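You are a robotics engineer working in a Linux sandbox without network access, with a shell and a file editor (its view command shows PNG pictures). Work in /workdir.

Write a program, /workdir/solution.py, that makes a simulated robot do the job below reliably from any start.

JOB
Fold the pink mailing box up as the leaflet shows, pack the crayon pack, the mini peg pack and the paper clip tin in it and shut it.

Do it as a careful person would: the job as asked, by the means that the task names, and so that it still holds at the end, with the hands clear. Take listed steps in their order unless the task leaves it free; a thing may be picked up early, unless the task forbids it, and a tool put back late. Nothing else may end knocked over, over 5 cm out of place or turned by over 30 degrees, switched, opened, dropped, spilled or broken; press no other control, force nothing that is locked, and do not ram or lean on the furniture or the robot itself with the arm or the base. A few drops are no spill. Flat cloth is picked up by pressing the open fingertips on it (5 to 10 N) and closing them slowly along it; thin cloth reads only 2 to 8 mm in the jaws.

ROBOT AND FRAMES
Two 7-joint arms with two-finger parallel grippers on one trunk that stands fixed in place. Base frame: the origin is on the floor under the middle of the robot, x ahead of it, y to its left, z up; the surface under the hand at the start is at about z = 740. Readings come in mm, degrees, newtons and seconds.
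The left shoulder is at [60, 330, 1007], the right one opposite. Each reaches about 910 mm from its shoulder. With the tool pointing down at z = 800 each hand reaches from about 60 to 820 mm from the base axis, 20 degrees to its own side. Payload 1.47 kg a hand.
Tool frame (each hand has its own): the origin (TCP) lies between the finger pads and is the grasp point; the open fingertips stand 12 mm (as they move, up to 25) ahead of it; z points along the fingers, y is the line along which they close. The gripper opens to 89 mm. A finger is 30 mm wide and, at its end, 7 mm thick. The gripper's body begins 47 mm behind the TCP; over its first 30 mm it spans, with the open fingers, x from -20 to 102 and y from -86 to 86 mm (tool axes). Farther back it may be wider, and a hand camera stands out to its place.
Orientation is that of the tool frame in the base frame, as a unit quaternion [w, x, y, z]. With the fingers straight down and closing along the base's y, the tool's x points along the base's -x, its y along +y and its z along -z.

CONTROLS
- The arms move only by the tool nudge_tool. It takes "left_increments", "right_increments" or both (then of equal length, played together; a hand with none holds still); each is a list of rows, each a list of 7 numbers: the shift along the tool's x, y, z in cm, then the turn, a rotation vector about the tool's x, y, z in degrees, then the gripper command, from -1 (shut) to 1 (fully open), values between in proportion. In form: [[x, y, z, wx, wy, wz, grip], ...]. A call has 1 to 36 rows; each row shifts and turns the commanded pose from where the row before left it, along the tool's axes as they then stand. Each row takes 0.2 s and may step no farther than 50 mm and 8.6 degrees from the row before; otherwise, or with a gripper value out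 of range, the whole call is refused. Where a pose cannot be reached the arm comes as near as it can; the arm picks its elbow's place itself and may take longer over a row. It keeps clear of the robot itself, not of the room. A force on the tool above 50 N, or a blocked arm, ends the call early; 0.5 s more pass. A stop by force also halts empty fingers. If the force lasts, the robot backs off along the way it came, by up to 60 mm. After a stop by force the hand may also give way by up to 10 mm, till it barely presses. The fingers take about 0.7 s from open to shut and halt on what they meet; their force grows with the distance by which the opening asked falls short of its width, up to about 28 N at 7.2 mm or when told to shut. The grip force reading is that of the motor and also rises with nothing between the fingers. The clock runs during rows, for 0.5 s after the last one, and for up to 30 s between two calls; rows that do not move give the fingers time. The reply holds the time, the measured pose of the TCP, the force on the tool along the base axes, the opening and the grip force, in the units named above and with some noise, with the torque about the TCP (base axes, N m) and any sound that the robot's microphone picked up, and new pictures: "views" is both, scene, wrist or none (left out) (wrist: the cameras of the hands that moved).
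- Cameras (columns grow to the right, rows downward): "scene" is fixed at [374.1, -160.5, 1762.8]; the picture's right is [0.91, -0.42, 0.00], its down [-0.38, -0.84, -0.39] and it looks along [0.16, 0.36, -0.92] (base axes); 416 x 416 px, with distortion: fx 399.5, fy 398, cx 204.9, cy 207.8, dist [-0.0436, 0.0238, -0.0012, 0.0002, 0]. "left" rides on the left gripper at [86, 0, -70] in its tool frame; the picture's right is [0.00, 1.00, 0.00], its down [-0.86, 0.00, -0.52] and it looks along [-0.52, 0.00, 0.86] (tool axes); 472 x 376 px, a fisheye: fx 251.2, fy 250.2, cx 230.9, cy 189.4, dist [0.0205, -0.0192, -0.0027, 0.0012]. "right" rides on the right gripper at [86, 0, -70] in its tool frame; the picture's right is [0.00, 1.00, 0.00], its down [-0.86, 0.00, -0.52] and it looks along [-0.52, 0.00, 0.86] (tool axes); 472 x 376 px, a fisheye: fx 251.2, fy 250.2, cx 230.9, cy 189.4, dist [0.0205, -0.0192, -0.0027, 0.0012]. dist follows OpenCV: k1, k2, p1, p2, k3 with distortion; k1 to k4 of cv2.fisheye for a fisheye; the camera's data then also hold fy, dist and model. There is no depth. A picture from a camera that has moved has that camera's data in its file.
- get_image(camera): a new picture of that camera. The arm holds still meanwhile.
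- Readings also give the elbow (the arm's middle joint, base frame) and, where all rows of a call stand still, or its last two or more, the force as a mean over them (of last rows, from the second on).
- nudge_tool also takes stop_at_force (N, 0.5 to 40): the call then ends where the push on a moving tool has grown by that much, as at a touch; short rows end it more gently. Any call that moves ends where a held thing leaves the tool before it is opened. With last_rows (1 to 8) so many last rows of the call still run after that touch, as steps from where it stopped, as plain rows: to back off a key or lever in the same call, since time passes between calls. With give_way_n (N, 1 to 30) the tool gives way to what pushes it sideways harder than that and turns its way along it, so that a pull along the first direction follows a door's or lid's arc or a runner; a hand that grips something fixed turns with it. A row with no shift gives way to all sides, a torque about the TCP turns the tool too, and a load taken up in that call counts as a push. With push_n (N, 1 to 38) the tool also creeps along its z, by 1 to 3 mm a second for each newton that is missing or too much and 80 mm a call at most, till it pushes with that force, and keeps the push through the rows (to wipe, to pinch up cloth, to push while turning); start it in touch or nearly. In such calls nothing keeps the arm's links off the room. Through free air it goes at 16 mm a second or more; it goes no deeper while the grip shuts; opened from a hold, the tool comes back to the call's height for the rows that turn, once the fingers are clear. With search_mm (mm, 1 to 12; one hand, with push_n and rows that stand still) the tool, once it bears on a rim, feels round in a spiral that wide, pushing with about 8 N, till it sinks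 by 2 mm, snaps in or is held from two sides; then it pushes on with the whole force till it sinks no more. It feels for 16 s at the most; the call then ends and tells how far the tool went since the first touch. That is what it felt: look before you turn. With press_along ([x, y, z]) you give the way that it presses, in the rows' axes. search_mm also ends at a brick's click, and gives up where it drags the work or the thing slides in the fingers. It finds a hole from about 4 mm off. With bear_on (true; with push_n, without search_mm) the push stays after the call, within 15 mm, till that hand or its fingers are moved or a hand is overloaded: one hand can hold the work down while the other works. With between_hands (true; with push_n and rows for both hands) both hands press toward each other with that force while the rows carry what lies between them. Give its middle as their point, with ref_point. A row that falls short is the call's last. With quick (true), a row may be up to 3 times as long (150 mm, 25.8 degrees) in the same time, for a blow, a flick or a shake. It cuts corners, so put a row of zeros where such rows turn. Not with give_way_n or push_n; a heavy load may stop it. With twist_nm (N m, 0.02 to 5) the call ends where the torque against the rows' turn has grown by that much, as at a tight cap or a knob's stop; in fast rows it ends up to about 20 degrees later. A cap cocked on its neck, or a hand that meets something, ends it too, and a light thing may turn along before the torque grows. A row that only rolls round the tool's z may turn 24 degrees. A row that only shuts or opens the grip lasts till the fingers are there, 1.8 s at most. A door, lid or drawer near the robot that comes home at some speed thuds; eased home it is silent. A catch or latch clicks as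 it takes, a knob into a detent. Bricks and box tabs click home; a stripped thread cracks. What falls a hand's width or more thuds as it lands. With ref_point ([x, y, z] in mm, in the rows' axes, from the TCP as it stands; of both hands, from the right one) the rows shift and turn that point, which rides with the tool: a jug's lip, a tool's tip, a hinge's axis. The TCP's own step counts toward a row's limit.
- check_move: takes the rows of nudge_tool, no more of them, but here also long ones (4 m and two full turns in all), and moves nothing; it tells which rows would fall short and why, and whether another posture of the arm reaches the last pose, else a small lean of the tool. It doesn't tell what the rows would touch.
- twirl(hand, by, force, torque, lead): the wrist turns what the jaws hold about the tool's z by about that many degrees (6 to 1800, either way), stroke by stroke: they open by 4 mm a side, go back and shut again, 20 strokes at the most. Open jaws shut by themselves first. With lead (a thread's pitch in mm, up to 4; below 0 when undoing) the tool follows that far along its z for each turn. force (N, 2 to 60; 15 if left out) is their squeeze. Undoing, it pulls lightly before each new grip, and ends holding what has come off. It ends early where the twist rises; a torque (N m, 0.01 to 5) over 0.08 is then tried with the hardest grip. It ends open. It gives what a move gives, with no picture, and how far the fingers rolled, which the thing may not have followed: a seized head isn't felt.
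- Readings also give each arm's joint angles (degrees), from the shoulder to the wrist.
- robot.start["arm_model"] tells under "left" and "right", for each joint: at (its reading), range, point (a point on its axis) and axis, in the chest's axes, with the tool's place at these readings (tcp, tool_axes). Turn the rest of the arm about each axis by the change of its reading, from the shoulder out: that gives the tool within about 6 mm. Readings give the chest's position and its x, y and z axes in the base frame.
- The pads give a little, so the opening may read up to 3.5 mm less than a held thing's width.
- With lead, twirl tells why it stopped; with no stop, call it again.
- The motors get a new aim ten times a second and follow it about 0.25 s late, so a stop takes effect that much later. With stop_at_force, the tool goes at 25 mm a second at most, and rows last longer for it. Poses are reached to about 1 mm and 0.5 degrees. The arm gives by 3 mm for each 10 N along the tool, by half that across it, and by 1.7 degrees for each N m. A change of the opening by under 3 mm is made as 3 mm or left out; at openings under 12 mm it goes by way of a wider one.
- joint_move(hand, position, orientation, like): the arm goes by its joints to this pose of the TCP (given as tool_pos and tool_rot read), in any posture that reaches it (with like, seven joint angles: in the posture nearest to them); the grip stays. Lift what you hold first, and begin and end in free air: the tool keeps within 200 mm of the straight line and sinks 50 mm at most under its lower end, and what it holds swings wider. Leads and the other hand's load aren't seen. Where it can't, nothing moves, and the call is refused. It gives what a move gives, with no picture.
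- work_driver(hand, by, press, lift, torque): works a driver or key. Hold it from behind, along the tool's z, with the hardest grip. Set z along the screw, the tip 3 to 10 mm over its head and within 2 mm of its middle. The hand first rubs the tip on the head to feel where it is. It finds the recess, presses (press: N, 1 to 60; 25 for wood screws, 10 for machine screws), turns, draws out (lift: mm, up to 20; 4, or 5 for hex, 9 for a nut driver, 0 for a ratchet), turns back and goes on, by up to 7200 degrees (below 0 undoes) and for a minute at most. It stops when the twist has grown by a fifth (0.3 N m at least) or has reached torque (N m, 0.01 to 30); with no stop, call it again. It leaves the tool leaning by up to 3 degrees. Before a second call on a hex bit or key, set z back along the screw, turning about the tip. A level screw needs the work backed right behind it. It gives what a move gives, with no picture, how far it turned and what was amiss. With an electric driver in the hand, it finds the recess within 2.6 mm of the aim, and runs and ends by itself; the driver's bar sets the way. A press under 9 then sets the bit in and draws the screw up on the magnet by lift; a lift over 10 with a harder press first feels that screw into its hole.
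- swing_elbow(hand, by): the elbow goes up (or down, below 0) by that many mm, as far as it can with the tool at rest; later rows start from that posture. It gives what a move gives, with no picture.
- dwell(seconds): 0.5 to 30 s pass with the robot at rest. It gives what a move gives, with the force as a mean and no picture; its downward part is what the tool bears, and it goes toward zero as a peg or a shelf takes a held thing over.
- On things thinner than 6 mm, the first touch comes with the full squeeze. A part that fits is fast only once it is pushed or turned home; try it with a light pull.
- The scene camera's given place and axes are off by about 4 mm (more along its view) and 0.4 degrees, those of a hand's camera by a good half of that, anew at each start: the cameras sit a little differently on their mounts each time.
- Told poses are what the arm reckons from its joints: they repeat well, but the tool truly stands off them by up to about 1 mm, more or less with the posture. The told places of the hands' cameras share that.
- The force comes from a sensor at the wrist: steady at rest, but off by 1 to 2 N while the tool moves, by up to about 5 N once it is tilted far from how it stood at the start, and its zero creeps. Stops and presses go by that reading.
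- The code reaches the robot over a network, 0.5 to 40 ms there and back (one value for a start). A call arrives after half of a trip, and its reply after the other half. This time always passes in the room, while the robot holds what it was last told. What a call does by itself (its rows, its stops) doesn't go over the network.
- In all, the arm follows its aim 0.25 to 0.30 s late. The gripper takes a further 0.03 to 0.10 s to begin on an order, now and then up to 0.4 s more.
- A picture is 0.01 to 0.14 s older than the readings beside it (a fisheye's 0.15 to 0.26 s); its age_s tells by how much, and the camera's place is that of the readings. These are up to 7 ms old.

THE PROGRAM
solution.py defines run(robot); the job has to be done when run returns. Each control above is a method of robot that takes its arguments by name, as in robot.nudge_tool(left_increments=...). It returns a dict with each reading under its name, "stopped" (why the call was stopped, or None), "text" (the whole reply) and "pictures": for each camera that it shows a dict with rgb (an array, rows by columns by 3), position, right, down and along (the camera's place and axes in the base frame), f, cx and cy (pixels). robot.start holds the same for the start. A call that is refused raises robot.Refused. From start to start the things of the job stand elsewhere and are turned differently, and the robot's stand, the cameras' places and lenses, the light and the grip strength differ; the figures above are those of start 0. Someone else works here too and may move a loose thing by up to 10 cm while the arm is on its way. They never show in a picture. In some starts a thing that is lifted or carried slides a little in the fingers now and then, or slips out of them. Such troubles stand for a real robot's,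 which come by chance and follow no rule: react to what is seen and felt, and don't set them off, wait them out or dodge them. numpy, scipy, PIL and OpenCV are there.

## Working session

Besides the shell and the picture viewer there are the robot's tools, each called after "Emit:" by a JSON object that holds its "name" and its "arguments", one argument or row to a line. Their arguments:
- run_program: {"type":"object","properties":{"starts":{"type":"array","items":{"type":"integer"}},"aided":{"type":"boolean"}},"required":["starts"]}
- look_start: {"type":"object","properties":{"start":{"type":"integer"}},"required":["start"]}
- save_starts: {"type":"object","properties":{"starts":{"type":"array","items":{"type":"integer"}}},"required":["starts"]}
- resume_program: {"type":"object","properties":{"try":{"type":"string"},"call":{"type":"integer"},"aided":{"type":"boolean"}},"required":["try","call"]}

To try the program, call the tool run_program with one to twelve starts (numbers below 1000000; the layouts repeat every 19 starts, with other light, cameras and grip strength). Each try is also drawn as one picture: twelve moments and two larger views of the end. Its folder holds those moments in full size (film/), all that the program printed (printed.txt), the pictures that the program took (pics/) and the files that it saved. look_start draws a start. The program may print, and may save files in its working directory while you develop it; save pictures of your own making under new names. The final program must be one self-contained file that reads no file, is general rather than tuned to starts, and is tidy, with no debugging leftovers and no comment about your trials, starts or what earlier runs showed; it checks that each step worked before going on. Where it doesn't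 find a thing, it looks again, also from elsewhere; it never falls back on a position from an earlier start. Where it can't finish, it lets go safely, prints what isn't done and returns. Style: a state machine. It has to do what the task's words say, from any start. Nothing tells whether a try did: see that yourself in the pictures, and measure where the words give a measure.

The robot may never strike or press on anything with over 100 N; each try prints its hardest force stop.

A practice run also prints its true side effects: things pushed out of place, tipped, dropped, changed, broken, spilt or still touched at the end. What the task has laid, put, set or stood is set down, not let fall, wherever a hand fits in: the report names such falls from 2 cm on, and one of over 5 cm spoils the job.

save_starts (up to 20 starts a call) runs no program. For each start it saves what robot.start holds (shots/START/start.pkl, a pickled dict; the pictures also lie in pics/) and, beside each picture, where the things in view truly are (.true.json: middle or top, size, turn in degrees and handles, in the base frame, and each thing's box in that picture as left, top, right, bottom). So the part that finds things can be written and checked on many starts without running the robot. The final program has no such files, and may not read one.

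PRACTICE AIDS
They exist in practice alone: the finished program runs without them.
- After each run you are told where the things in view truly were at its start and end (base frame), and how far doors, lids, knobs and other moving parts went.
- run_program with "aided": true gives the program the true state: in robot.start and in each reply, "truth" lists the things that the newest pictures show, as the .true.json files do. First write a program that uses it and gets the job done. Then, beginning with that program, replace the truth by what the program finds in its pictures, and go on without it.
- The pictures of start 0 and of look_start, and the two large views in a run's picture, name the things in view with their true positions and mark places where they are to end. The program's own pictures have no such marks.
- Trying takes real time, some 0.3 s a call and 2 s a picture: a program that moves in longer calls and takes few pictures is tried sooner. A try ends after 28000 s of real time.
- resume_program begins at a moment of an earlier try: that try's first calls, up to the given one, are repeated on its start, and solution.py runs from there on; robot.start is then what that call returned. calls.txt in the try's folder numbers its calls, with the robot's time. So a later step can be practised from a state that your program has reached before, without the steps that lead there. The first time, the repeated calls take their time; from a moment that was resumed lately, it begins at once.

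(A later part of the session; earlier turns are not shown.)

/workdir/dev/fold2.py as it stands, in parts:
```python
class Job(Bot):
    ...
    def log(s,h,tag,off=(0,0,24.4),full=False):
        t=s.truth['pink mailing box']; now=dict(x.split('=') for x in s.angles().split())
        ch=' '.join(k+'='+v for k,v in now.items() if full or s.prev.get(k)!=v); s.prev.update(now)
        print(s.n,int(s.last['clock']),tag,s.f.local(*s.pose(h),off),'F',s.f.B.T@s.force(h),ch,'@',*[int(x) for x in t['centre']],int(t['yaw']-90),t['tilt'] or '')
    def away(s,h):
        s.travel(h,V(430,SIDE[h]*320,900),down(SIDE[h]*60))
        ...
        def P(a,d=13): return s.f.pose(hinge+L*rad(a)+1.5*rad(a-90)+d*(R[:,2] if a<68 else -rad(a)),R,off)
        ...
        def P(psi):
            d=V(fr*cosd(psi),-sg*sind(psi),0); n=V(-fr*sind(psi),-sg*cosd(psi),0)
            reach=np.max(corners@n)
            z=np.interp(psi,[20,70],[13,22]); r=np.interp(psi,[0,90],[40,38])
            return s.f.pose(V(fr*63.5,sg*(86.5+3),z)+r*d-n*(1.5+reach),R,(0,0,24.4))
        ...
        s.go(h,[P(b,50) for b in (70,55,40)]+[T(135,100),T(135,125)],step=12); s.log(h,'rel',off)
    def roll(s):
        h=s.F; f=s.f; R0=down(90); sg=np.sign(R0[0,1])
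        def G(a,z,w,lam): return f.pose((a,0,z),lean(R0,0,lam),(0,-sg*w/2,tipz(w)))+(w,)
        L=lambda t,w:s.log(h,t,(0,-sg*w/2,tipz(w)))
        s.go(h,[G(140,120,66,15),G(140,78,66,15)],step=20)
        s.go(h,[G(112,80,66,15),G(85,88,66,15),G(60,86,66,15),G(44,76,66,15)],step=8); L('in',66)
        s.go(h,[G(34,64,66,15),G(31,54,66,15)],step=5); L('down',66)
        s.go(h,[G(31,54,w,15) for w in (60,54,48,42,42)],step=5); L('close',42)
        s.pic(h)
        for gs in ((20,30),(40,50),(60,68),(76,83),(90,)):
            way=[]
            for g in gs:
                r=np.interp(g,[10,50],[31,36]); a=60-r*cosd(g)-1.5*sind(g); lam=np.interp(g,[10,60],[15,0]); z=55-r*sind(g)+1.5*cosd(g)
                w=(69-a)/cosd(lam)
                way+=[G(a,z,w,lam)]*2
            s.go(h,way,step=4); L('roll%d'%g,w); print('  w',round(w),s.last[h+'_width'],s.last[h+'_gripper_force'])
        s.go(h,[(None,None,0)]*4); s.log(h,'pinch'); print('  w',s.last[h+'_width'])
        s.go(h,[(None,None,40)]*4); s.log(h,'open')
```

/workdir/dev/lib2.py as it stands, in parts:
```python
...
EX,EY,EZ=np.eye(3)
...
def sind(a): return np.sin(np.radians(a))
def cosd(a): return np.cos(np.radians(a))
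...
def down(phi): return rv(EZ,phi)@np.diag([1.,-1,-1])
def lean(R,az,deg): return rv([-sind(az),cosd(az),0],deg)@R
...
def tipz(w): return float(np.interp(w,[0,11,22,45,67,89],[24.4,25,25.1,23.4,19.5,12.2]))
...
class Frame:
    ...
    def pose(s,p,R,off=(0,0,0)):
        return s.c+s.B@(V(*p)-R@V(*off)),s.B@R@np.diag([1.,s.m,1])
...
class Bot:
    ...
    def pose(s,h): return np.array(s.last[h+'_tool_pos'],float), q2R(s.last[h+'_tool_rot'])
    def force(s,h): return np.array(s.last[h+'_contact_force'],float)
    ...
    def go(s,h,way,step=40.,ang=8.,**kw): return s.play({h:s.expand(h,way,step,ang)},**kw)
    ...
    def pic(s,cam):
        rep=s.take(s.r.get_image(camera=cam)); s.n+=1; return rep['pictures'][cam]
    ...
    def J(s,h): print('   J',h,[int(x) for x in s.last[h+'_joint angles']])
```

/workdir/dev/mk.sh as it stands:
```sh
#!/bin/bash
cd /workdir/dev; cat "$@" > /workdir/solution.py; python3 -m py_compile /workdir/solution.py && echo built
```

Emit:
{"name": "resume_program", "arguments": {
  "try": "024_start11",
  "call": 88,
  "aided": true
}}

```text
start 11: the program ran to its end; ended at 268 s after 14 calls; force stops 1, the hardest at 73 N; side effects: none; picture: runs/026_start11/film.png
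truly, at the start (base frame, mm): pink mailing box middle [465.0, -10.0, 741.0], turned 88.0 degrees; crayon pack middle [601.0, -243.0, 748.0], turned 169.0 degrees; pink mailing box inside top [463.0, -10.0, 743.0], turned 88.0 degrees; mini peg pack middle [699.0, 345.0, 748.0], turned 152.0 degrees; paper clip tin middle [719.0, -213.0, 748.0], turned 115.0 degrees; pink mailing box right side middle [469.0, 103.0, 741.0], turned to -0.0 degrees (shut 90.0, open 0.0); pink mailing box right back ear middle [377.0, 106.0, 741.0], turned to 0.0 degrees (shut 90.0, open 0.0); pink mailing box left side middle [461.0, -123.0, 741.0], turned to -0.0 degrees (shut 90.0, open 0.0); pink mailing box right front ear middle [561.0, 100.0, 741.0], turned to -0.0 degrees (shut 90.0, open 0.0); pink mailing box left back ear middle [368.0, -119.0, 741.0], turned to 0.0 degrees (shut 90.0, open 0.0); pink mailing box back wall middle [372.0, -6.0, 741.0], turned to -0.0 degrees (shut 90.0, open 0.0); pink mailing box right lid wing middle [284.0, 98.0, 741.0], turned to 0.0 degrees (shut 90.0, open 0.0); pink mailing box left front ear middle [553.0, -126.0, 741.0], turned to -0.0 degrees (shut 90.0, open 0.0); pink mailing box front wall middle [558.0, -13.0, 741.0], turned to -0.0 degrees (shut 90.0, open 0.0); pink mailing box left lid wing middle [277.0, -105.0, 741.0], turned to 0.0 degrees (shut 90.0, open 0.0); pink mailing box wall top middle [588.0, -14.0, 741.0], turned to -0.0 degrees (shut 90.0, open 0.0)
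truly, at the end (base frame, mm): pink mailing box middle [460.0, -55.0, 742.0], turned 11.0 degrees; crayon pack middle [601.0, -243.0, 748.0], turned 169.0 degrees; pink mailing box inside top [460.0, -53.0, 743.0], turned 11.0 degrees; mini peg pack middle [699.0, 345.0, 748.0], turned 152.0 degrees; paper clip tin middle [719.0, -213.0, 748.0], turned 115.0 degrees; pink mailing box wall top middle [473.0, -117.0, 795.0], turned to 80.7 degrees (shut 90.0, open 0.0); pink mailing box inner wall middle [472.0, -113.0, 769.0], turned to 98.4 degrees (shut 90.0, open 0.0); pink mailing box front wall middle [473.0, -120.0, 768.0], turned to 89.5 degrees (shut 90.0, open 0.0); pink mailing box left front ear middle [416.0, -128.0, 769.0], turned to 89.6 degrees (shut 90.0, open 0.0); pink mailing box right front ear middle [529.0, -106.0, 769.0], turned to 89.6 degrees (shut 90.0, open 0.0); pink mailing box left side middle [375.0, -72.0, 768.0], turned to 88.8 degrees (shut 90.0, open 0.0); pink mailing box right side middle [546.0, -38.0, 768.0], turned to 88.8 degrees (shut 90.0, open 0.0); pink mailing box left back ear middle [391.0, -3.0, 769.0], turned to 87.0 degrees (shut 90.0, open 0.0); pink mailing box right back ear middle [504.0, 20.0, 769.0], turned to 86.9 degrees (shut 90.0, open 0.0); pink mailing box back wall middle [442.0, 37.0, 742.0], turned to -0.0 degrees (shut 90.0, open 0.0); pink mailing box lid flap middle [408.0, 205.0, 742.0], turned to -0.1 degrees (shut 90.0, open 0.0)
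truly, parts that move: pink mailing box right side turns from 90 (shut) to 0 (open) degrees: -0 at the start, -0 to 88.8 on the way, 88.8 at the end; pink mailing box right back ear turns from 90 (shut) to 0 (open) degrees: 0 at the start, 0 to 87.1 on the way, 86.9 at the end; pink mailing box left side turns from 90 (shut) to 0 (open) degrees: -0 at the start, -0 to 88.8 on the way, 88.8 at the end; pink mailing box right front ear turns from 90 (shut) to 0 (open) degrees: -0 at the start, -0 to 90 on the way, 89.6 at the end; pink mailing box left back ear turns from 90 (shut) to 0 (open) degrees: 0 at the start, 0 to 87.2 on the way, 87 at the end; pink mailing box back wall turns from 90 (shut) to 0 (open) degrees: -0 at the start, -1.6 to 0.3 on the way, -0 at the end; pink mailing box right lid wing turns from 90 (shut) to 0 (open) degrees: 0 at the start, 0 to 0 on the way, 0 at the end; pink mailing box left front ear turns from 90 (shut) to 0 (open) degrees: -0 at the start, -0 to 90 on the way, 89.6 at the end
front wall [66.8 -0.1  1. ] [66.8 -0.1 28. ]
wall top [65.8 -0.1 54. ] [62.8 -0.  56. ]
inner wall [60.8 -0.  58. ] [59.8 -0.  32. ]
   GAP left -14 (7, 9)
   GAP left 2 (0, 6)
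   J left [4, 22, 47, 126, -69, 25, -102]
   GAP left 2 (6, 6)
4 249 touch [ 61.6 -57.1  64.5] F [ 0.5 -0.2  1.3] FW=90 IW=119 LBE=87 LFE=90 LS=88 RBE=87 RFE=90 RS=88 WT=60 @ 470 -40 742 -89 
   GAP left 3 (4, 6)
5 250 press [ 62.6 -57.   63.8] F [-1.5 -1.2  8.1] WT=61 @ 470 -40 742 -89 
   GAP left 3 (4, 6)
6 252 press [ 62.9 -57.1  62.9] F [-2.9 -2.6 14.4]  @ 470 -40 742 -89 1
   GAP left 3 (4, 6)
7 253 press [ 63.6 -56.7  62.7] F [-4.4 -3.2 21.4] IW=118 WT=62 @ 470 -40 743 -89 1
   GAP left 3 (4, 6)
8 255 press [ 64.4 -56.8  62.3] F [-6.4 -4.  29. ] IW=117 WT=63 @ 470 -40 743 -88 2
   GAP left 4 (4, 6)
   SOUND ['heard: click, click'] []
9 257 press [ 64.4 -56.5  60.4] F [-9.7 -6.  36.4] BW=-2 IW=100 LS=89 RS=89 WT=81 @ 470 -40 743 -88 1
   GAP right 3 (6, 4)
11 259 open [66.2 -3.2 12.7] F [  3.2   4.3 -17.3] IW=98 @ 459 -52 742 -79 
   GAP right -2 (6, 6)
   STOP stopped in row 3 (left hand): the force on the tool passed its limit at 73 N (the readings are from after the stop) (hand on the other arm); the commanded pose is now the measured one
12 260 a [73.7 -6.1 36.3] F [ 0.4  3.  -4.8] FW=90 IW=98 LBE=87 LFE=90 LS=89 RBE=87 RFE=90 RS=89 WT=81 @ 460 -55 742 -79 
   GAP left 2 (0, 6)
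   OFF left 15.1 3.2 
13 267 end [75.3 -6.7 34.7] F [0.2 0.2 0.2] FW=90 IW=98 LBE=87 LFE=90 LS=89 RBE=87 RFE=90 RS=89 WT=81 @ 460 -55 742 -79
```

```bash
cd /workdir/dev && cat >> clear.py <<'E'
def tab(s):
    f,w,i=[s.truth[n]['now'] for n in ('front wall','wall top','inner wall')]
    return 'tab %.1f %.1f (%.1f %.1f %.1f)'%(66.5+53.5*cosd(f)+6.5*cosd(f+w)+55*cosd(f+w+i),1.5+53.5*sind(f)+6.5*sind(f+w)+55*sind(f+w+i),f,w,i)
E
cat > e11.py <<'E'
def run(robot):
    s=Job(robot); h='right'; s.w[h]=0; s.w['left']=0; k='left'; print(tab(s))
    for lam in (-3,-6,3):
        R=lean(down(90),0,lam); P=lambda z:s.f.pose((63.5-(z-52)*np.tan(np.radians(-lam))*0+(52-z)*np.tan(np.radians(-lam)),0,z),R,(0,0,24.4))
        s.go(h,[P(22)+(16,)]*3); s.go(h,[P(22)+(0,)]*4); print(lam,tab(s),s.last[h+'_width'])
        for z in (18,14,10):
            s.go(h,[P(z)]*2); print(lam,z,tab(s),s.f.B.T@s.force(h),s.last[h+'_width'])
E
./mk.sh lib2.py clear.py fold2.py e11.py
```

```text
built
```

Emit:
{"name": "resume_program", "arguments": {
  "try": "024_start11",
  "call": 88,
  "aided": true
}}

```text
start 11: the program ran to its end; ended at 253 s after 15 calls; force stops 0; side effects: parcel is still touched; parcel front is still touched; parcel inner is still touched; picture: runs/027_start11/film.png
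truly, at the start (base frame, mm): pink mailing box middle [465.0, -10.0, 741.0], turned 88.0 degrees; crayon pack middle [601.0, -243.0, 748.0], turned 169.0 degrees; pink mailing box inside top [463.0, -10.0, 743.0], turned 88.0 degrees; mini peg pack middle [699.0, 345.0, 748.0], turned 152.0 degrees; paper clip tin middle [719.0, -213.0, 748.0], turned 115.0 degrees; pink mailing box right side middle [469.0, 103.0, 741.0], turned to -0.0 degrees (shut 90.0, open 0.0); pink mailing box right back ear middle [377.0, 106.0, 741.0], turned to 0.0 degrees (shut 90.0, open 0.0); pink mailing box left side middle [461.0, -123.0, 741.0], turned to -0.0 degrees (shut 90.0, open 0.0); pink mailing box right front ear middle [561.0, 100.0, 741.0], turned to -0.0 degrees (shut 90.0, open 0.0); pink mailing box left back ear middle [368.0, -119.0, 741.0], turned to 0.0 degrees (shut 90.0, open 0.0); pink mailing box back wall middle [372.0, -6.0, 741.0], turned to -0.0 degrees (shut 90.0, open 0.0); pink mailing box right lid wing middle [284.0, 98.0, 741.0], turned to 0.0 degrees (shut 90.0, open 0.0); pink mailing box left front ear middle [553.0, -126.0, 741.0], turned to -0.0 degrees (shut 90.0, open 0.0); pink mailing box front wall middle [558.0, -13.0, 741.0], turned to -0.0 degrees (shut 90.0, open 0.0); pink mailing box left lid wing middle [277.0, -105.0, 741.0], turned to 0.0 degrees (shut 90.0, open 0.0); pink mailing box wall top middle [588.0, -14.0, 741.0], turned to -0.0 degrees (shut 90.0, open 0.0)
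truly, at the end (base frame, mm): pink mailing box middle [472.0, -42.0, 741.0], turned 1.0 degrees; crayon pack middle [601.0, -243.0, 748.0], turned 169.0 degrees; pink mailing box inside top [472.0, -40.0, 743.0], turned 1.0 degrees; mini peg pack middle [699.0, 345.0, 748.0], turned 152.0 degrees; paper clip tin middle [719.0, -213.0, 748.0], turned 115.0 degrees; pink mailing box wall top middle [473.0, -105.0, 796.0], turned to 58.6 degrees (shut 90.0, open 0.0); pink mailing box inner wall middle [473.0, -101.0, 772.0], turned to 119.7 degrees (shut 90.0, open 0.0); pink mailing box front wall middle [473.0, -108.0, 768.0], turned to 90.4 degrees (shut 90.0, open 0.0); pink mailing box back wall middle [471.0, 52.0, 742.0], turned to 0.4 degrees (shut 90.0, open 0.0); pink mailing box left front ear middle [415.0, -106.0, 769.0], turned to 90.0 degrees (shut 90.0, open 0.0); pink mailing box left back ear middle [413.0, 22.0, 769.0], turned to 87.2 degrees (shut 90.0, open 0.0); pink mailing box right front ear middle [531.0, -104.0, 769.0], turned to 90.0 degrees (shut 90.0, open 0.0); pink mailing box right back ear middle [529.0, 24.0, 769.0], turned to 87.1 degrees (shut 90.0, open 0.0); pink mailing box left side middle [385.0, -43.0, 768.0], turned to 87.9 degrees (shut 90.0, open 0.0); pink mailing box right side middle [560.0, -40.0, 768.0], turned to 88.0 degrees (shut 90.0, open 0.0); pink mailing box lid middle [469.0, 140.0, 742.0], turned to -0.5 degrees (shut 90.0, open 0.0)
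truly, parts that move: pink mailing box right side turns from 90 (shut) to 0 (open) degrees: -0 at the start, -0 to 88 on the way, 88 at the end; pink mailing box right back ear turns from 90 (shut) to 0 (open) degrees: 0 at the start, 0 to 87.1 on the way, 87.1 at the end; pink mailing box left side turns from 90 (shut) to 0 (open) degrees: -0 at the start, -0 to 87.9 on the way, 87.9 at the end; pink mailing box right front ear turns from 90 (shut) to 0 (open) degrees: -0 at the start, -0 to 90 on the way, 90 at the end; pink mailing box left back ear turns from 90 (shut) to 0 (open) degrees: 0 at the start, 0 to 87.2 on the way, 87.2 at the end; pink mailing box back wall turns from 90 (shut) to 0 (open) degrees: -0 at the start, -0 to 0.7 on the way, 0.4 at the end; pink mailing box right lid wing turns from 90 (shut) to 0 (open) degrees: 0 at the start, 0 to 0 on the way, 0 at the end; pink mailing box left front ear turns from 90 (shut) to 0 (open) degrees: -0 at the start, -0 to 90 on the way, 90 at the end
tab 59.5 3.6 (90.6 55.7 122.6)
-3 tab 60.3 3.4 (90.5 58.0 121.3) 9.6
-3 18 tab 60.4 3.3 (90.5 58.7 120.7) [ 2.9 -5.8  8.9] 9.6
-3 14 tab 60.4 3.3 (90.5 59.2 120.3) [ 5.7 -9.4 18.8] 9.6
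-3 10 tab 60.4 3.2 (90.5 59.7 119.8) [  7.  -10.   24.1] 9.6
-6 tab 60.4 3.4 (90.5 58.4 121.0) 11.6
-6 18 tab 60.3 3.3 (90.5 59.0 120.4) [-2.3 -5.   6. ] 12.0
-6 14 tab 60.3 3.2 (90.5 59.5 119.9) [ 0.2 -8.3 14.8] 12.0
-6 10 tab 60.4 3.2 (90.5 59.9 119.6) [  1.2 -10.4  22.8] 12.7
3 tab 59.6 3.5 (90.5 57.0 121.5) 10.0
3 18 tab 58.9 3.5 (90.5 57.4 120.4) [ 4.  -3.   9.7] 10.4
3 14 tab 59.1 3.4 (90.5 57.9 120.1) [ 8.2 -6.  19.7] 10.4
3 10 tab 59.3 3.4 (90.4 58.6 119.7) [ 9.3 -7.5 24.7] 10.4
```

```bash
cd /workdir/dev && python3 - <<'E'
s=open('fold2.py').read()
i=s.index('    def roll(s):')
s=s[:i]+'''    def roll(s,wp=8,pre=3):
        h=s.F; k=s.K; f=s.f; R0=down(90); sg=np.sign(R0[0,1]); v=28
        def G(a,z,w,lam): return f.pose((a,v,z),lean(R0,0,lam),(0,-sg*w/2,tipz(w)))+(w,)
        L=lambda t,w:s.log(h,t,(0,-sg*w/2,tipz(w)))
        s.go(h,[G(140,120,66,15),G(140,78,66,15)],step=20)
        s.go(h,[G(112,80,66,15),G(85,88,66,15),G(60,86,66,15),G(44,76,66,15),G(34,64,66,15),G(31,54,66,15)]+[G(31,54,w,15) for w in (60,54,48,42)],step=8); L('close',42)
        for gs in ((20,30,40),(50,60,70,80,90)):
            way=[]
            for g in gs:
                r=np.interp(g,[10,50],[31,33]); a=62-r*cosd(g)-1.5*sind(g); lam=np.interp(g,[10,60],[15,0]); z=59-r*sind(g)+1.5*cosd(g)
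                w=max(13,(70.5-a)/cosd(lam))
                way+=[G(a,z,w,lam)]*2
            s.go(h,way,step=4); L('roll%d'%g,w); print('  w',round(w),s.last[h+'_width'],s.last[h+'_gripper_force'])
        R=lean(R0,90,20); P=lambda z:f.pose((63.5,v,z),R,(0,0,24.4))
        s.go(h,[P(20)]+[(None,None,wp)]*3,ang=5); s.log(h,'pinch'); print('  w',s.last[h+'_width'],s.last[h+'_gripper_force'],tab(s))
        R=lean(down(180),-150,22); P,Q=f.pose((63,-42,62),R,(0,0,24.4))
        s.go(k,[f.pose((-40,-10,75),lean(down(180),180,25),(0,0,24.4)),(P+EZ*12,Q)]); s.J(k)
        s.go(k,[(P-10*EZ,Q)],step=3,stop_at_force=3); s.log(k,'touch')
        if pre: s.go(h,[(s.cmd[h][0]-EZ*pre,None)]); print(s.force(h))
        for n in (8,14,20,26,32,38):
            r=s.go(k,[(None,None)]*4,push_n=n,bear_on=True,press_along=[float(x) for x in -Q.T@EZ]); print(n,s.force(k),s.force(h),tab(s))
            if 'click' in r['text']: break
        s.go(k,[(P+EZ*25,Q),f.pose((-40,-40,110),R,(0,0,24.4))])
        s.go(h,[(None,None,40)]*4); s.log(h,'open'); print(tab(s))
'''
open('fold2.py','w').write(s)
E
cat > e11.py <<'E'
def run(robot):
    s=Job(robot); F,K=s.F,s.K; s.w[K]=0
    s.roll(8,3)
    s.away(F); s.away(K); s.log(F,'end',full=True); s.pic('scene')
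E
./mk.sh lib2.py clear.py fold2.py e11.py
```

```text
built
```

Emit:
{"name": "resume_program", "arguments": {
  "try": "024_start11",
  "call": 77,
  "aided": true
}}

```text
start 11: the program ran to its end; ended at 251 s after 18 calls; force stops 0; side effects: none; picture: runs/028_start11/film.png
truly, at the start (base frame, mm): pink mailing box middle [465.0, -10.0, 741.0], turned 88.0 degrees; crayon pack middle [601.0, -243.0, 748.0], turned 169.0 degrees; pink mailing box inside top [463.0, -10.0, 743.0], turned 88.0 degrees; mini peg pack middle [699.0, 345.0, 748.0], turned 152.0 degrees; paper clip tin middle [719.0, -213.0, 748.0], turned 115.0 degrees; pink mailing box right side middle [469.0, 103.0, 741.0], turned to -0.0 degrees (shut 90.0, open 0.0); pink mailing box right back ear middle [377.0, 106.0, 741.0], turned to 0.0 degrees (shut 90.0, open 0.0); pink mailing box left side middle [461.0, -123.0, 741.0], turned to -0.0 degrees (shut 90.0, open 0.0); pink mailing box right front ear middle [561.0, 100.0, 741.0], turned to -0.0 degrees (shut 90.0, open 0.0); pink mailing box left back ear middle [368.0, -119.0, 741.0], turned to 0.0 degrees (shut 90.0, open 0.0); pink mailing box back wall middle [372.0, -6.0, 741.0], turned to -0.0 degrees (shut 90.0, open 0.0); pink mailing box right lid wing middle [284.0, 98.0, 741.0], turned to 0.0 degrees (shut 90.0, open 0.0); pink mailing box left front ear middle [553.0, -126.0, 741.0], turned to -0.0 degrees (shut 90.0, open 0.0); pink mailing box front wall middle [558.0, -13.0, 741.0], turned to -0.0 degrees (shut 90.0, open 0.0); pink mailing box left lid wing middle [277.0, -105.0, 741.0], turned to 0.0 degrees (shut 90.0, open 0.0); pink mailing box wall top middle [588.0, -14.0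, 741.0], turned to -0.0 degrees (shut 90.0, open 0.0)
truly, at the end (base frame, mm): pink mailing box middle [471.0, -42.0, 742.0], turned 1.0 degrees; crayon pack middle [601.0, -243.0, 748.0], turned 169.0 degrees; pink mailing box inside top [471.0, -40.0, 743.0], turned 1.0 degrees; mini peg pack middle [699.0, 345.0, 748.0], turned 152.0 degrees; paper clip tin middle [719.0, -213.0, 748.0], turned 115.0 degrees; pink mailing box lid flap middle [466.0, 223.0, 742.0], turned to 0.1 degrees (shut 90.0, open 0.0); pink mailing box wall top middle [472.0, -105.0, 795.0], turned to 79.9 degrees (shut 90.0, open 0.0); pink mailing box lid middle [468.0, 140.0, 742.0], turned to -0.0 degrees (shut 90.0, open 0.0); pink mailing box left lid wing middle [366.0, 141.0, 742.0], turned to 0.0 degrees (shut 90.0, open 0.0); pink mailing box left front ear middle [414.0, -106.0, 769.0], turned to 89.6 degrees (shut 90.0, open 0.0); pink mailing box front wall middle [472.0, -108.0, 768.0], turned to 89.5 degrees (shut 90.0, open 0.0); pink mailing box inner wall middle [472.0, -101.0, 770.0], turned to 99.2 degrees (shut 90.0, open 0.0); pink mailing box right front ear middle [529.0, -104.0, 769.0], turned to 89.6 degrees (shut 90.0, open 0.0); pink mailing box right lid wing middle [569.0, 144.0, 742.0], turned to 0.0 degrees (shut 90.0, open 0.0); pink mailing box left side middle [384.0, -43.0, 768.0], turned to 88.8 degrees (shut 90.0, open 0.0); pink mailing box back wall middle [469.0, 52.0, 742.0], turned to -0.0 degrees (shut 90.0, open 0.0)
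truly, parts that move: pink mailing box right side turns from 90 (shut) to 0 (open) degrees: -0 at the start, -0 to 146.9 on the way, 88.8 at the end; pink mailing box right back ear turns from 90 (shut) to 0 (open) degrees: 0 at the start, -27.9 to 150.6 on the way, 87.1 at the end; pink mailing box left side turns from 90 (shut) to 0 (open) degrees: -0 at the start, -0 to 137.9 on the way, 88.8 at the end; pink mailing box right front ear turns from 90 (shut) to 0 (open) degrees: -0 at the start, -27.9 to 144.3 on the way, 89.6 at the end; pink mailing box left back ear turns from 90 (shut) to 0 (open) degrees: 0 at the start, -6.7 to 150 on the way, 87.2 at the end; pink mailing box back wall turns from 90 (shut) to 0 (open) degrees: -0 at the start, -1.4 to 0.4 on the way, -0 at the end; pink mailing box right lid wing turns from 90 (shut) to 0 (open) degrees: 0 at the start, 0 to 0 on the way, 0 at the end; pink mailing box left front ear turns from 90 (shut) to 0 (open) degrees: -0 at the start, -6.7 to 152.5 on the way, 89.6 at the end
2 224 close [31.  28.3 56.6] F [ 0.7 -0.   4.2] FW=91 IW=80 LBE=87 LFE=92 LS=81 RBE=87 RFE=92 RS=83 WT=18 @ 471 -41 741 -89 
3 226 roll40 [33.3 28.2 46.7] F [-0.1 -2.6 12.4] IW=100 LFE=91 LS=82 RFE=91 WT=17 @ 471 -41 741 -89 
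  w 35 37.6 5.2
4 229 roll90 [51.8 28.5 42.5] F [-4.  -8.  29.7] FW=89 IW=113 LFE=90 LS=84 RFE=90 RS=84 WT=26 @ 471 -41 741 -89 
  w 13 21.2 21.7
5 231 pinch [59.1 31.5 36.4] F [ 1.8 -2.2 28.8] FW=90 IW=115 LS=86 RS=86 WT=42 @ 471 -41 741 -89 
  w 18.9 16.2 tab 41.0 9.2 (89.6 42.4 115.0)
   J left [36, 19, 12, 127, 3, 12, 135]
7 234 touch [ 60.3 -46.6  58.8] F [-0.3 -0.4  1.7] IW=120 LS=88 RS=88 WT=58 @ 471 -42 742 -89 
[-2.3 -1.9  7.1]
8 [-1.4  2.3  8.8] [-1.9 -2.4  6.8] tab 60.4 3.2 (90.5 60.3 119.2)
14 [-2.6  3.6 14.8] [-1.5 -2.8  6.6] tab 60.3 3.1 (90.4 60.9 118.6)
20 [-3.8  5.1 19.3] [-1.  -3.3  6.3] tab 60.4 3.0 (90.4 61.9 117.7)
26 [-5.6  7.2 26.1] [ 0.  -3.8  4.4] tab 60.4 2.3 (90.0 69.2 110.8)
   SOUND ['heard: click, click'] []
32 [-7.5  9.  31.8] [ 1.5 -3.9  2.2] tab 60.5 1.0 (89.6 81.3 99.1)
15 245 open [63.3 31.  22.4] F [0.1 0.1 0.6] IW=99 LS=89 RS=89 WT=80 @ 471 -42 742 -89 
tab 59.2 1.2 (89.5 79.9 99.2)
17 250 end [277.3 -45.3 136.4] F [0.  0.  0.4] FW=90 IW=99 LFE=90 LS=89 RFE=90 WT=80 @ 471 -42 742 -89
```

```bash
cd /workdir/dev && python3 - <<'E'
s=open('fold2.py').read()
i=s.index('        s.go(h,[G(140,120,66,15)'); j=s.index('        R=lean(R0,90,20)')
s=s[:i]+'''        s.go(h,[G(135,120,60,15),G(135,62,60,15)],step=20)
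        s.go(h,[G(112,60,60,15),G(90,66,60,15),G(72,68,60,15)],step=8); L('in',60)
        for a,z in ((66,65),(62,62),(58,60),(53,58),(45,56),(33,53)):
            s.go(h,[G(a,z,60,15)],step=3); L('stroke',60)
        s.go(h,[G(31,53,w,15) for w in (54,48,42)],step=8); L('close',42)
        for gs in ((20,30,40),(50,60),(70,80,90)):
            way=[]
            for g in gs:
                r=np.interp(g,[10,50],[31,35]); a=61-r*cosd(g)-1.5*sind(g); lam=np.interp(g,[10,60],[15,0]); z=58-r*sind(g)+1.5*cosd(g)
                w=max(13,(70-a)/cosd(lam))
                way+=[G(a,z,w,lam)]*2
            s.go(h,way,step=4); L('roll%d'%g,w); print('  w',round(w),s.last[h+'_width'],s.last[h+'_gripper_force'])
'''+s[j:]
s=s.replace("for n in (8,14,20,26,32,38):","for n in (14,20,26,32,38):")
open('fold2.py','w').write(s)
E
sed -i 's/s.roll(8,3)/s.roll(9.5,5)/' e11.py; ./mk.sh lib2.py clear.py fold2.py e11.py
```

```text
built
```

Emit:
{"name": "resume_program", "arguments": {
  "try": "024_start11",
  "call": 77,
  "aided": true
}}

```text
start 11: the program ran to its end; ended at 267 s after 26 calls; force stops 0; side effects: none; picture: runs/029_start11/film.png
truly, at the start (base frame, mm): pink mailing box middle [465.0, -10.0, 741.0], turned 88.0 degrees; crayon pack middle [601.0, -243.0, 748.0], turned 169.0 degrees; pink mailing box inside top [463.0, -10.0, 743.0], turned 88.0 degrees; mini peg pack middle [699.0, 345.0, 748.0], turned 152.0 degrees; paper clip tin middle [719.0, -213.0, 748.0], turned 115.0 degrees; pink mailing box right side middle [469.0, 103.0, 741.0], turned to -0.0 degrees (shut 90.0, open 0.0); pink mailing box right back ear middle [377.0, 106.0, 741.0], turned to 0.0 degrees (shut 90.0, open 0.0); pink mailing box left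 side middle [461.0, -123.0, 741.0], turned to -0.0 degrees (shut 90.0, open 0.0); pink mailing box right front ear middle [561.0, 100.0, 741.0], turned to -0.0 degrees (shut 90.0, open 0.0); pink mailing box left back ear middle [368.0, -119.0, 741.0], turned to 0.0 degrees (shut 90.0, open 0.0); pink mailing box back wall middle [372.0, -6.0, 741.0], turned to -0.0 degrees (shut 90.0, open 0.0); pink mailing box right lid wing middle [284.0, 98.0, 741.0], turned to 0.0 degrees (shut 90.0, open 0.0); pink mailing box left front ear middle [553.0, -126.0, 741.0], turned to -0.0 degrees (shut 90.0, open 0.0); pink mailing box front wall middle [558.0, -13.0, 741.0], turned to -0.0 degrees (shut 90.0, open 0.0); pink mailing box left lid wing middle [277.0, -105.0, 741.0], turned to 0.0 degrees (shut 90.0, open 0.0); pink mailing box wall top middle [588.0, -14.0, 741.0], turned to -0.0 degrees (shut 90.0, open 0.0)
truly, at the end (base frame, mm): pink mailing box middle [473.0, -29.0, 742.0], turned 2.0 degrees; crayon pack middle [601.0, -243.0, 748.0], turned 169.0 degrees; pink mailing box inside top [473.0, -28.0, 743.0], turned 2.0 degrees; mini peg pack middle [699.0, 345.0, 748.0], turned 152.0 degrees; paper clip tin middle [719.0, -213.0, 748.0], turned 115.0 degrees; pink mailing box lid flap middle [465.0, 235.0, 742.0], turned to 0.1 degrees (shut 90.0, open 0.0); pink mailing box inner wall middle [475.0, -118.0, 812.0], turned to 62.6 degrees (shut 90.0, open 0.0); pink mailing box wall top middle [475.0, -130.0, 787.0], turned to 4.8 degrees (shut 90.0, open 0.0); pink mailing box lid middle [468.0, 152.0, 742.0], turned to 0.0 degrees (shut 90.0, open 0.0); pink mailing box left lid wing middle [366.0, 152.0, 742.0], turned to 0.0 degrees (shut 90.0, open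 0.0); pink mailing box front wall middle [475.0, -112.0, 763.0], turned to 52.8 degrees (shut 90.0, open 0.0); pink mailing box left front ear middle [413.0, -95.0, 772.0], turned to 89.1 degrees (shut 90.0, open 0.0); pink mailing box right lid wing middle [569.0, 158.0, 742.0], turned to 0.0 degrees (shut 90.0, open 0.0); pink mailing box right front ear middle [535.0, -94.0, 771.0], turned to 83.5 degrees (shut 90.0, open 0.0); pink mailing box back wall middle [470.0, 64.0, 742.0], turned to -0.0 degrees (shut 90.0, open 0.0); pink mailing box left back ear middle [409.0, 34.0, 772.0], turned to 87.0 degrees (shut 90.0, open 0.0)
truly, parts that move: pink mailing box right side turns from 90 (shut) to 0 (open) degrees: -0 at the start, -0 to 84.4 on the way, 83.1 at the end; pink mailing box right back ear turns from 90 (shut) to 0 (open) degrees: 0 at the start, 0 to 87.1 on the way, 86.9 at the end; pink mailing box left side turns from 90 (shut) to 0 (open) degrees: -0 at the start, -0 to 82.1 on the way, 81.1 at the end; pink mailing box right front ear turns from 90 (shut) to 0 (open) degrees: -0 at the start, -0 to 112.7 on the way, 83.5 at the end; pink mailing box left back ear turns from 90 (shut) to 0 (open) degrees: 0 at the start, 0 to 87.2 on the way, 87 at the end; pink mailing box back wall turns from 90 (shut) to 0 (open) degrees: -0 at the start, -0.7 to 0.4 on the way, -0 at the end; pink mailing box right lid wing turns from 90 (shut) to 0 (open) degrees: 0 at the start, 0 to 0 on the way, 0 at the end; pink mailing box left front ear turns from 90 (shut) to 0 (open) degrees: -0 at the start, -0 to 104.8 on the way, 89.1 at the end
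2 220 in [72.  27.5 68.3] F [1.6 0.1 0.3] FW=88 IW=22 LBE=87 LFE=89 LS=81 RBE=87 RFE=89 RS=83 WT=5 @ 471 -41 741 -89 
3 222 stroke [65.8 27.8 66.7] F [ 2.2 -0.5  4.4] FW=90 IW=26 LFE=91 RFE=91 WT=7 @ 471 -41 741 -89 
4 223 stroke [62.2 28.6 64.3] F [ 2.1 -0.9  5.3] FW=91 IW=30 WT=9 @ 471 -41 741 -89 
5 224 stroke [57.2 28.5 62.9] F [ 1.8 -0.5  6.2] IW=34 RFE=92 WT=11 @ 471 -41 741 -89 
6 225 stroke [52.5 28.6 61.1] F [ 1.3 -0.6  6.4] IW=37 LFE=92 WT=13 @ 471 -41 741 -89 
7 226 stroke [44.2 28.6 58. ] F [1.5 0.4 5. ] IW=38 WT=12 @ 471 -41 741 -89 
8 227 stroke [34.9 28.6 53.6] F [4.2 0.2 1.8] FW=92 IW=36 LFE=103 RFE=107 @ 471 -41 741 -89 
9 229 close [32.5 28.2 53.5] F [4.8 0.1 2.1] LFE=104 RFE=109 @ 471 -41 741 -89 
10 232 roll40 [34.3 28.9 41.3] F [ 3.7 -1.8  9.3] IW=49 LFE=105 RFE=113 WT=16 @ 471 -41 741 -89 
  w 36 40.8 3.6
11 233 roll60 [42.7 29.5 34. ] F [ 5.2 -1.9 12.4] IW=65 LFE=102 RFE=107 WT=15 @ 471 -41 741 -89 
  w 28 33.5 8.1
12 235 roll90 [56.6 29.6 27.8] F [-0.2  0.2  9.3] FW=85 IW=81 LFE=89 RFE=89 WT=14 @ 471 -41 741 -89 
  w 13 33.5 6.9
13 242 pinch [61.2 25.9 23.8] F [ 1.8 -6.1 11.2] FW=90 IW=94 LFE=90 RFE=90 WT=12 @ 472 -41 741 -89 
  w 31.6 5.6 tab 12.6 46.9 (89.5 12.1 93.7)
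   GAP left 11 (2, 6)
   J left [36, 19, 12, 127, 3, 12, 135]
15 245 touch [ 59.9 -46.1  61.1] F [-1.1 -0.5  3.1] FW=88 IW=98 LFE=89 RFE=89 WT=9 @ 473 -42 741 -88 
[-4.7 -4.  14. ]
14 [-1.6  3.6 13.1] [-4.2 -4.3 13.4] tab 14.8 42.1 (89.2 9.4 102.0)
20 [-4.   6.1 20.4] [-4.  -6.5 13.3] tab 15.6 39.7 (89.4 9.4 104.5)
26 [-4.3  6.3 25.7] [-3.1 -7.3 13. ] tab 16.1 38.3 (89.5 9.5 105.9)
32 [-5.3  6.9 31.2] [-1.5 -8.6 12. ] tab 16.7 37.0 (89.5 9.8 107.1)
38 [-7.5  7.1 37.8] [ -0.4 -10.2  11.6] tab 17.5 35.2 (89.5 10.3 108.7)
   OFF left 21.7 2.7 
23 262 open [61.  32.  27.1] F [ 1.8 -0.2  5.4] FW=90 IW=88 LFE=91 RFE=91 WT=8 @ 475 -40 741 -89 
tab 10.4 55.0 (90.5 8.5 87.7)
25 266 end [277.7 -44.5 139. ] F [0.  0.2 0.3] FW=53 IW=63 LBE=87 LFE=89 RFE=84 WT=5 @ 473 -29 742 -88
```

```bash
cd /workdir/dev; ls; wc -l *.py; cat lib2.py
```

```text
cam.py
clear.py
e10.py
e11.py
e7.py
e8.py
e9.py
fold2.py
kin.py
lib0.py
lib1.py
lib2.py
mk.sh
old
util.py
   20 cam.py
   28 clear.py
   14 e10.py
    4 e11.py
   18 e7.py
    5 e8.py
    8 e9.py
  115 fold2.py
   26 kin.py
   47 lib0.py
   91 lib1.py
  113 lib2.py
   10 util.py
  499 total
import numpy as np, cv2, json, time
from scipy.spatial.transform import Rotation as Rot
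np.set_printoptions(precision=1, suppress=True, linewidth=200)
EX,EY,EZ=np.eye(3)
TABLE=740.
OTHER={'left':'right','right':'left'}
SIDE={'left':1,'right':-1}
def V(*a): return np.array(a,float)
def unit(v):
    v=np.array(v,float); return v/np.linalg.norm(v)
def sind(a): return np.sin(np.radians(a))
def cosd(a): return np.cos(np.radians(a))
def wrap(a): return (a+180)%360-180
def az_of(v): return float(np.degrees(np.arctan2(v[1],v[0])))
def q2R(q): return Rot.from_quat([q[1],q[2],q[3],q[0]]).as_matrix()
def R2q(R):
    q=Rot.from_matrix(R).as_quat(); return [float(q[3]),float(q[0]),float(q[1]),float(q[2])]
def rv(axis,deg): return Rot.from_rotvec(unit(axis)*np.radians(deg)).as_matrix()
def down(phi): return rv(EZ,phi)@np.diag([1.,-1,-1])
def lean(R,az,deg): return rv([-sind(az),cosd(az),0],deg)@R
def split(R):
    """lean (rotation vector, degrees) and heading of a downward tool"""
    ax=np.cross(EZ,-R[:,2]); s=np.linalg.norm(ax)
    sw=ax/s*np.degrees(np.arctan2(s,-R[2,2])) if s>1e-9 else np.zeros(3)
    return sw,az_of(Rot.from_rotvec(-sw,degrees=True).apply(R[:,0]))
def tipz(w): return float(np.interp(w,[0,11,22,45,67,89],[24.4,25,25.1,23.4,19.5,12.2]))
def gcmd(w): return float(np.clip(w/44.5-1,-1,1))
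class Frame:
    def __init__(s,xy,theta,m=1):
        s.c=V(xy[0],xy[1],TABLE); s.theta=theta; s.m=m; s.B=rv(EZ,theta)@np.diag([1.,m,1])
    def pose(s,p,R,off=(0,0,0)):
        return s.c+s.B@(V(*p)-R@V(*off)),s.B@R@np.diag([1.,s.m,1])
    def local(s,P,Q,off=(0,0,0)):
        return s.B.T@(P+Q@(V(*off)*[1,s.m,1])-s.c)
class Bot:
    def __init__(s,robot):
        s.r=robot; s.last=robot.start; s.truth={}
        s.w={h:(0. if robot.start[h+'_width']<4 else robot.start[h+'_width']) for h in OTHER}
        s.take(robot.start); s.cmd={h:s.pose(h) for h in OTHER}; s.n=0
    def take(s,rep):
        if 'left_tool_pos' in rep: s.last=rep
        for t in rep.get('truth',[]) or []: s.truth[t['name'].replace('pink mailing box ','')]=t
        snd=[l for l in rep['text'].split('\n') if any(k in l.lower() for k in ('sound','heard','click','thud'))]
        if snd: print('   SOUND',[l[:150] for l in snd],[k for k in rep if 'soun' in k])
        return rep
    def pose(s,h): return np.array(s.last[h+'_tool_pos'],float), q2R(s.last[h+'_tool_rot'])
    def force(s,h): return np.array(s.last[h+'_contact_force'],float)
    def expand(s,h,way,step,ang):
        p,R=s.cmd[h]; g=s.w[h]; out=[]
        for w in way:
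            p1=p if w[0] is None else np.array(w[0],float); R1=R if w[1] is None else w[1]
            if len(w)>2 and w[2] is not None: g=w[2]
            r=Rot.from_matrix(R.T@R1).as_rotvec(degrees=True)
            n=max(1,int(np.ceil(max(np.linalg.norm(p1-p)/step,np.linalg.norm(r)/ang)-1e-6)))
            for i in range(1,n+1): out.append((p+(p1-p)*i/n,R@Rot.from_rotvec(r*i/n,degrees=True).as_matrix(),g))
            p,R=p1,R1
        return out
    def play(s,tracks,**kw):
        n=max(len(t) for t in tracks.values())
        tracks={h:t+[t[-1]]*(n-len(t)) for h,t in tracks.items()}
        args={}
        for h,t in tracks.items():
            p,R=s.cmd[h]; rows=[]
            for p1,R1,g in t[:36]:
                rows.append([float(x) for x in [*(R.T@(p1-p)/10),*Rot.from_matrix(R.T@R1).as_rotvec(degrees=True),gcmd(g)]]); p,R=p1,R1
            args[h+'_increments']=rows; s.cmd[h]=(p,R); s.w[h]=g
        rep=s.take(s.r.nudge_tool(**args,**kw)); s.n+=1
        why=rep['stopped']; done=36
        for h in tracks:
            p,R=s.pose(h); e=np.linalg.norm(s.cmd[h][0]-p); er=np.degrees(Rot.from_matrix(R.T@s.cmd[h][1]).magnitude())
            if why or 'push_n' in kw or 'give_way_n' in kw: s.cmd[h]=(p,R)
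            elif (e>2 or er>1.) and np.linalg.norm(s.force(h))<2.5:
                if e>20 or er>3: print('   OFF',h,round(e,1),round(er,1),rep['text'].split('clock')[0][:300])
                s.cmd[h]=(p,R)
        if why:
            if 'as was asked' not in why and 'left the tool' not in why: print('   STOP',why)
            if 'left the tool' not in why: return rep
            done=int(why.split('row ')[1].split()[0])-1
        if done<n: return s.play({h:s.expand(h,t[done:],48,8.4) for h,t in tracks.items()},**kw)
        return rep
    def go(s,h,way,step=40.,ang=8.,**kw): return s.play({h:s.expand(h,way,step,ang)},**kw)
    def both(s,ways,step=40.,ang=8.,**kw): return s.play({h:s.expand(h,w,step,ang) for h,w in ways.items()},**kw)
    def route(s,h,P,Q,w=None,z=110):
        """waypoints: up, across (rolling the way the wrist's range allows), to above P"""
        p,R=s.cmd[h]; top=TABLE+z; way=[]
        if p[2]<top:
            p=V(p[0],p[1],top); way.append((p,R))
        P=V(P[0],P[1],max(P[2],top)); sg=-SIDE[h]; sh=V(60,330*SIDE[h],0)
        (l0,f0),(l1,f1)=split(R),split(Q); a0,a1=az_of(p-sh),az_of(P-sh)
        j=s.last[h+'_joint angles'][6]; j0=j+wrap(sg*(a0-f0)-j); j1=wrap(sg*(a1-f1))
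        df=a1-a0-sg*(j1-j0)
        n=max(1,int(np.ceil(max(np.linalg.norm(P-p)/45,np.hypot(df,np.linalg.norm(l1-l0))/7.8))))
        for t in np.arange(1,n+1)/n:
            way.append((p+(P-p)*t,Rot.from_rotvec(l0+(l1-l0)*t,degrees=True).as_matrix()@down(f0+df*t),w))
        return way
    def travel(s,h,P,Q,w=None,z=110,to=None):
        way=s.route(h,P,Q,w,z)
        if to is not None: way.append((P+EZ*to,Q))
        return s.go(h,way,step=48,ang=8.4)
    def jmove(s,h,p,R,like=None):
        kw={} if like is None else {'like':[float(x) for x in like]}
        rep=s.take(s.r.joint_move(hand=h,position=[float(x) for x in p],orientation=R2q(R),**kw)); s.n+=1
        s.cmd[h]=s.pose(h)
        if rep['stopped']: print('   STOP',rep['stopped'])
        return rep
    def pic(s,cam):
        rep=s.take(s.r.get_image(camera=cam)); s.n+=1; return rep['pictures'][cam]
    def dwell(s,t):
        s.take(s.r.dwell(seconds=t)); s.n+=1
    def angles(s):
        ab=lambda n:''.join(w[0] for w in n.split()).upper()
        return ' '.join('%s=%.0f'%(ab(t['name'][17:]),t['now']) for t in sorted(s.last.get('truth',[]),key=lambda t:t['name']) if 'now' in t and abs(t['now'])>=1.5)
    def J(s,h): print('   J',h,[int(x) for x in s.last[h+'_joint angles']])
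```

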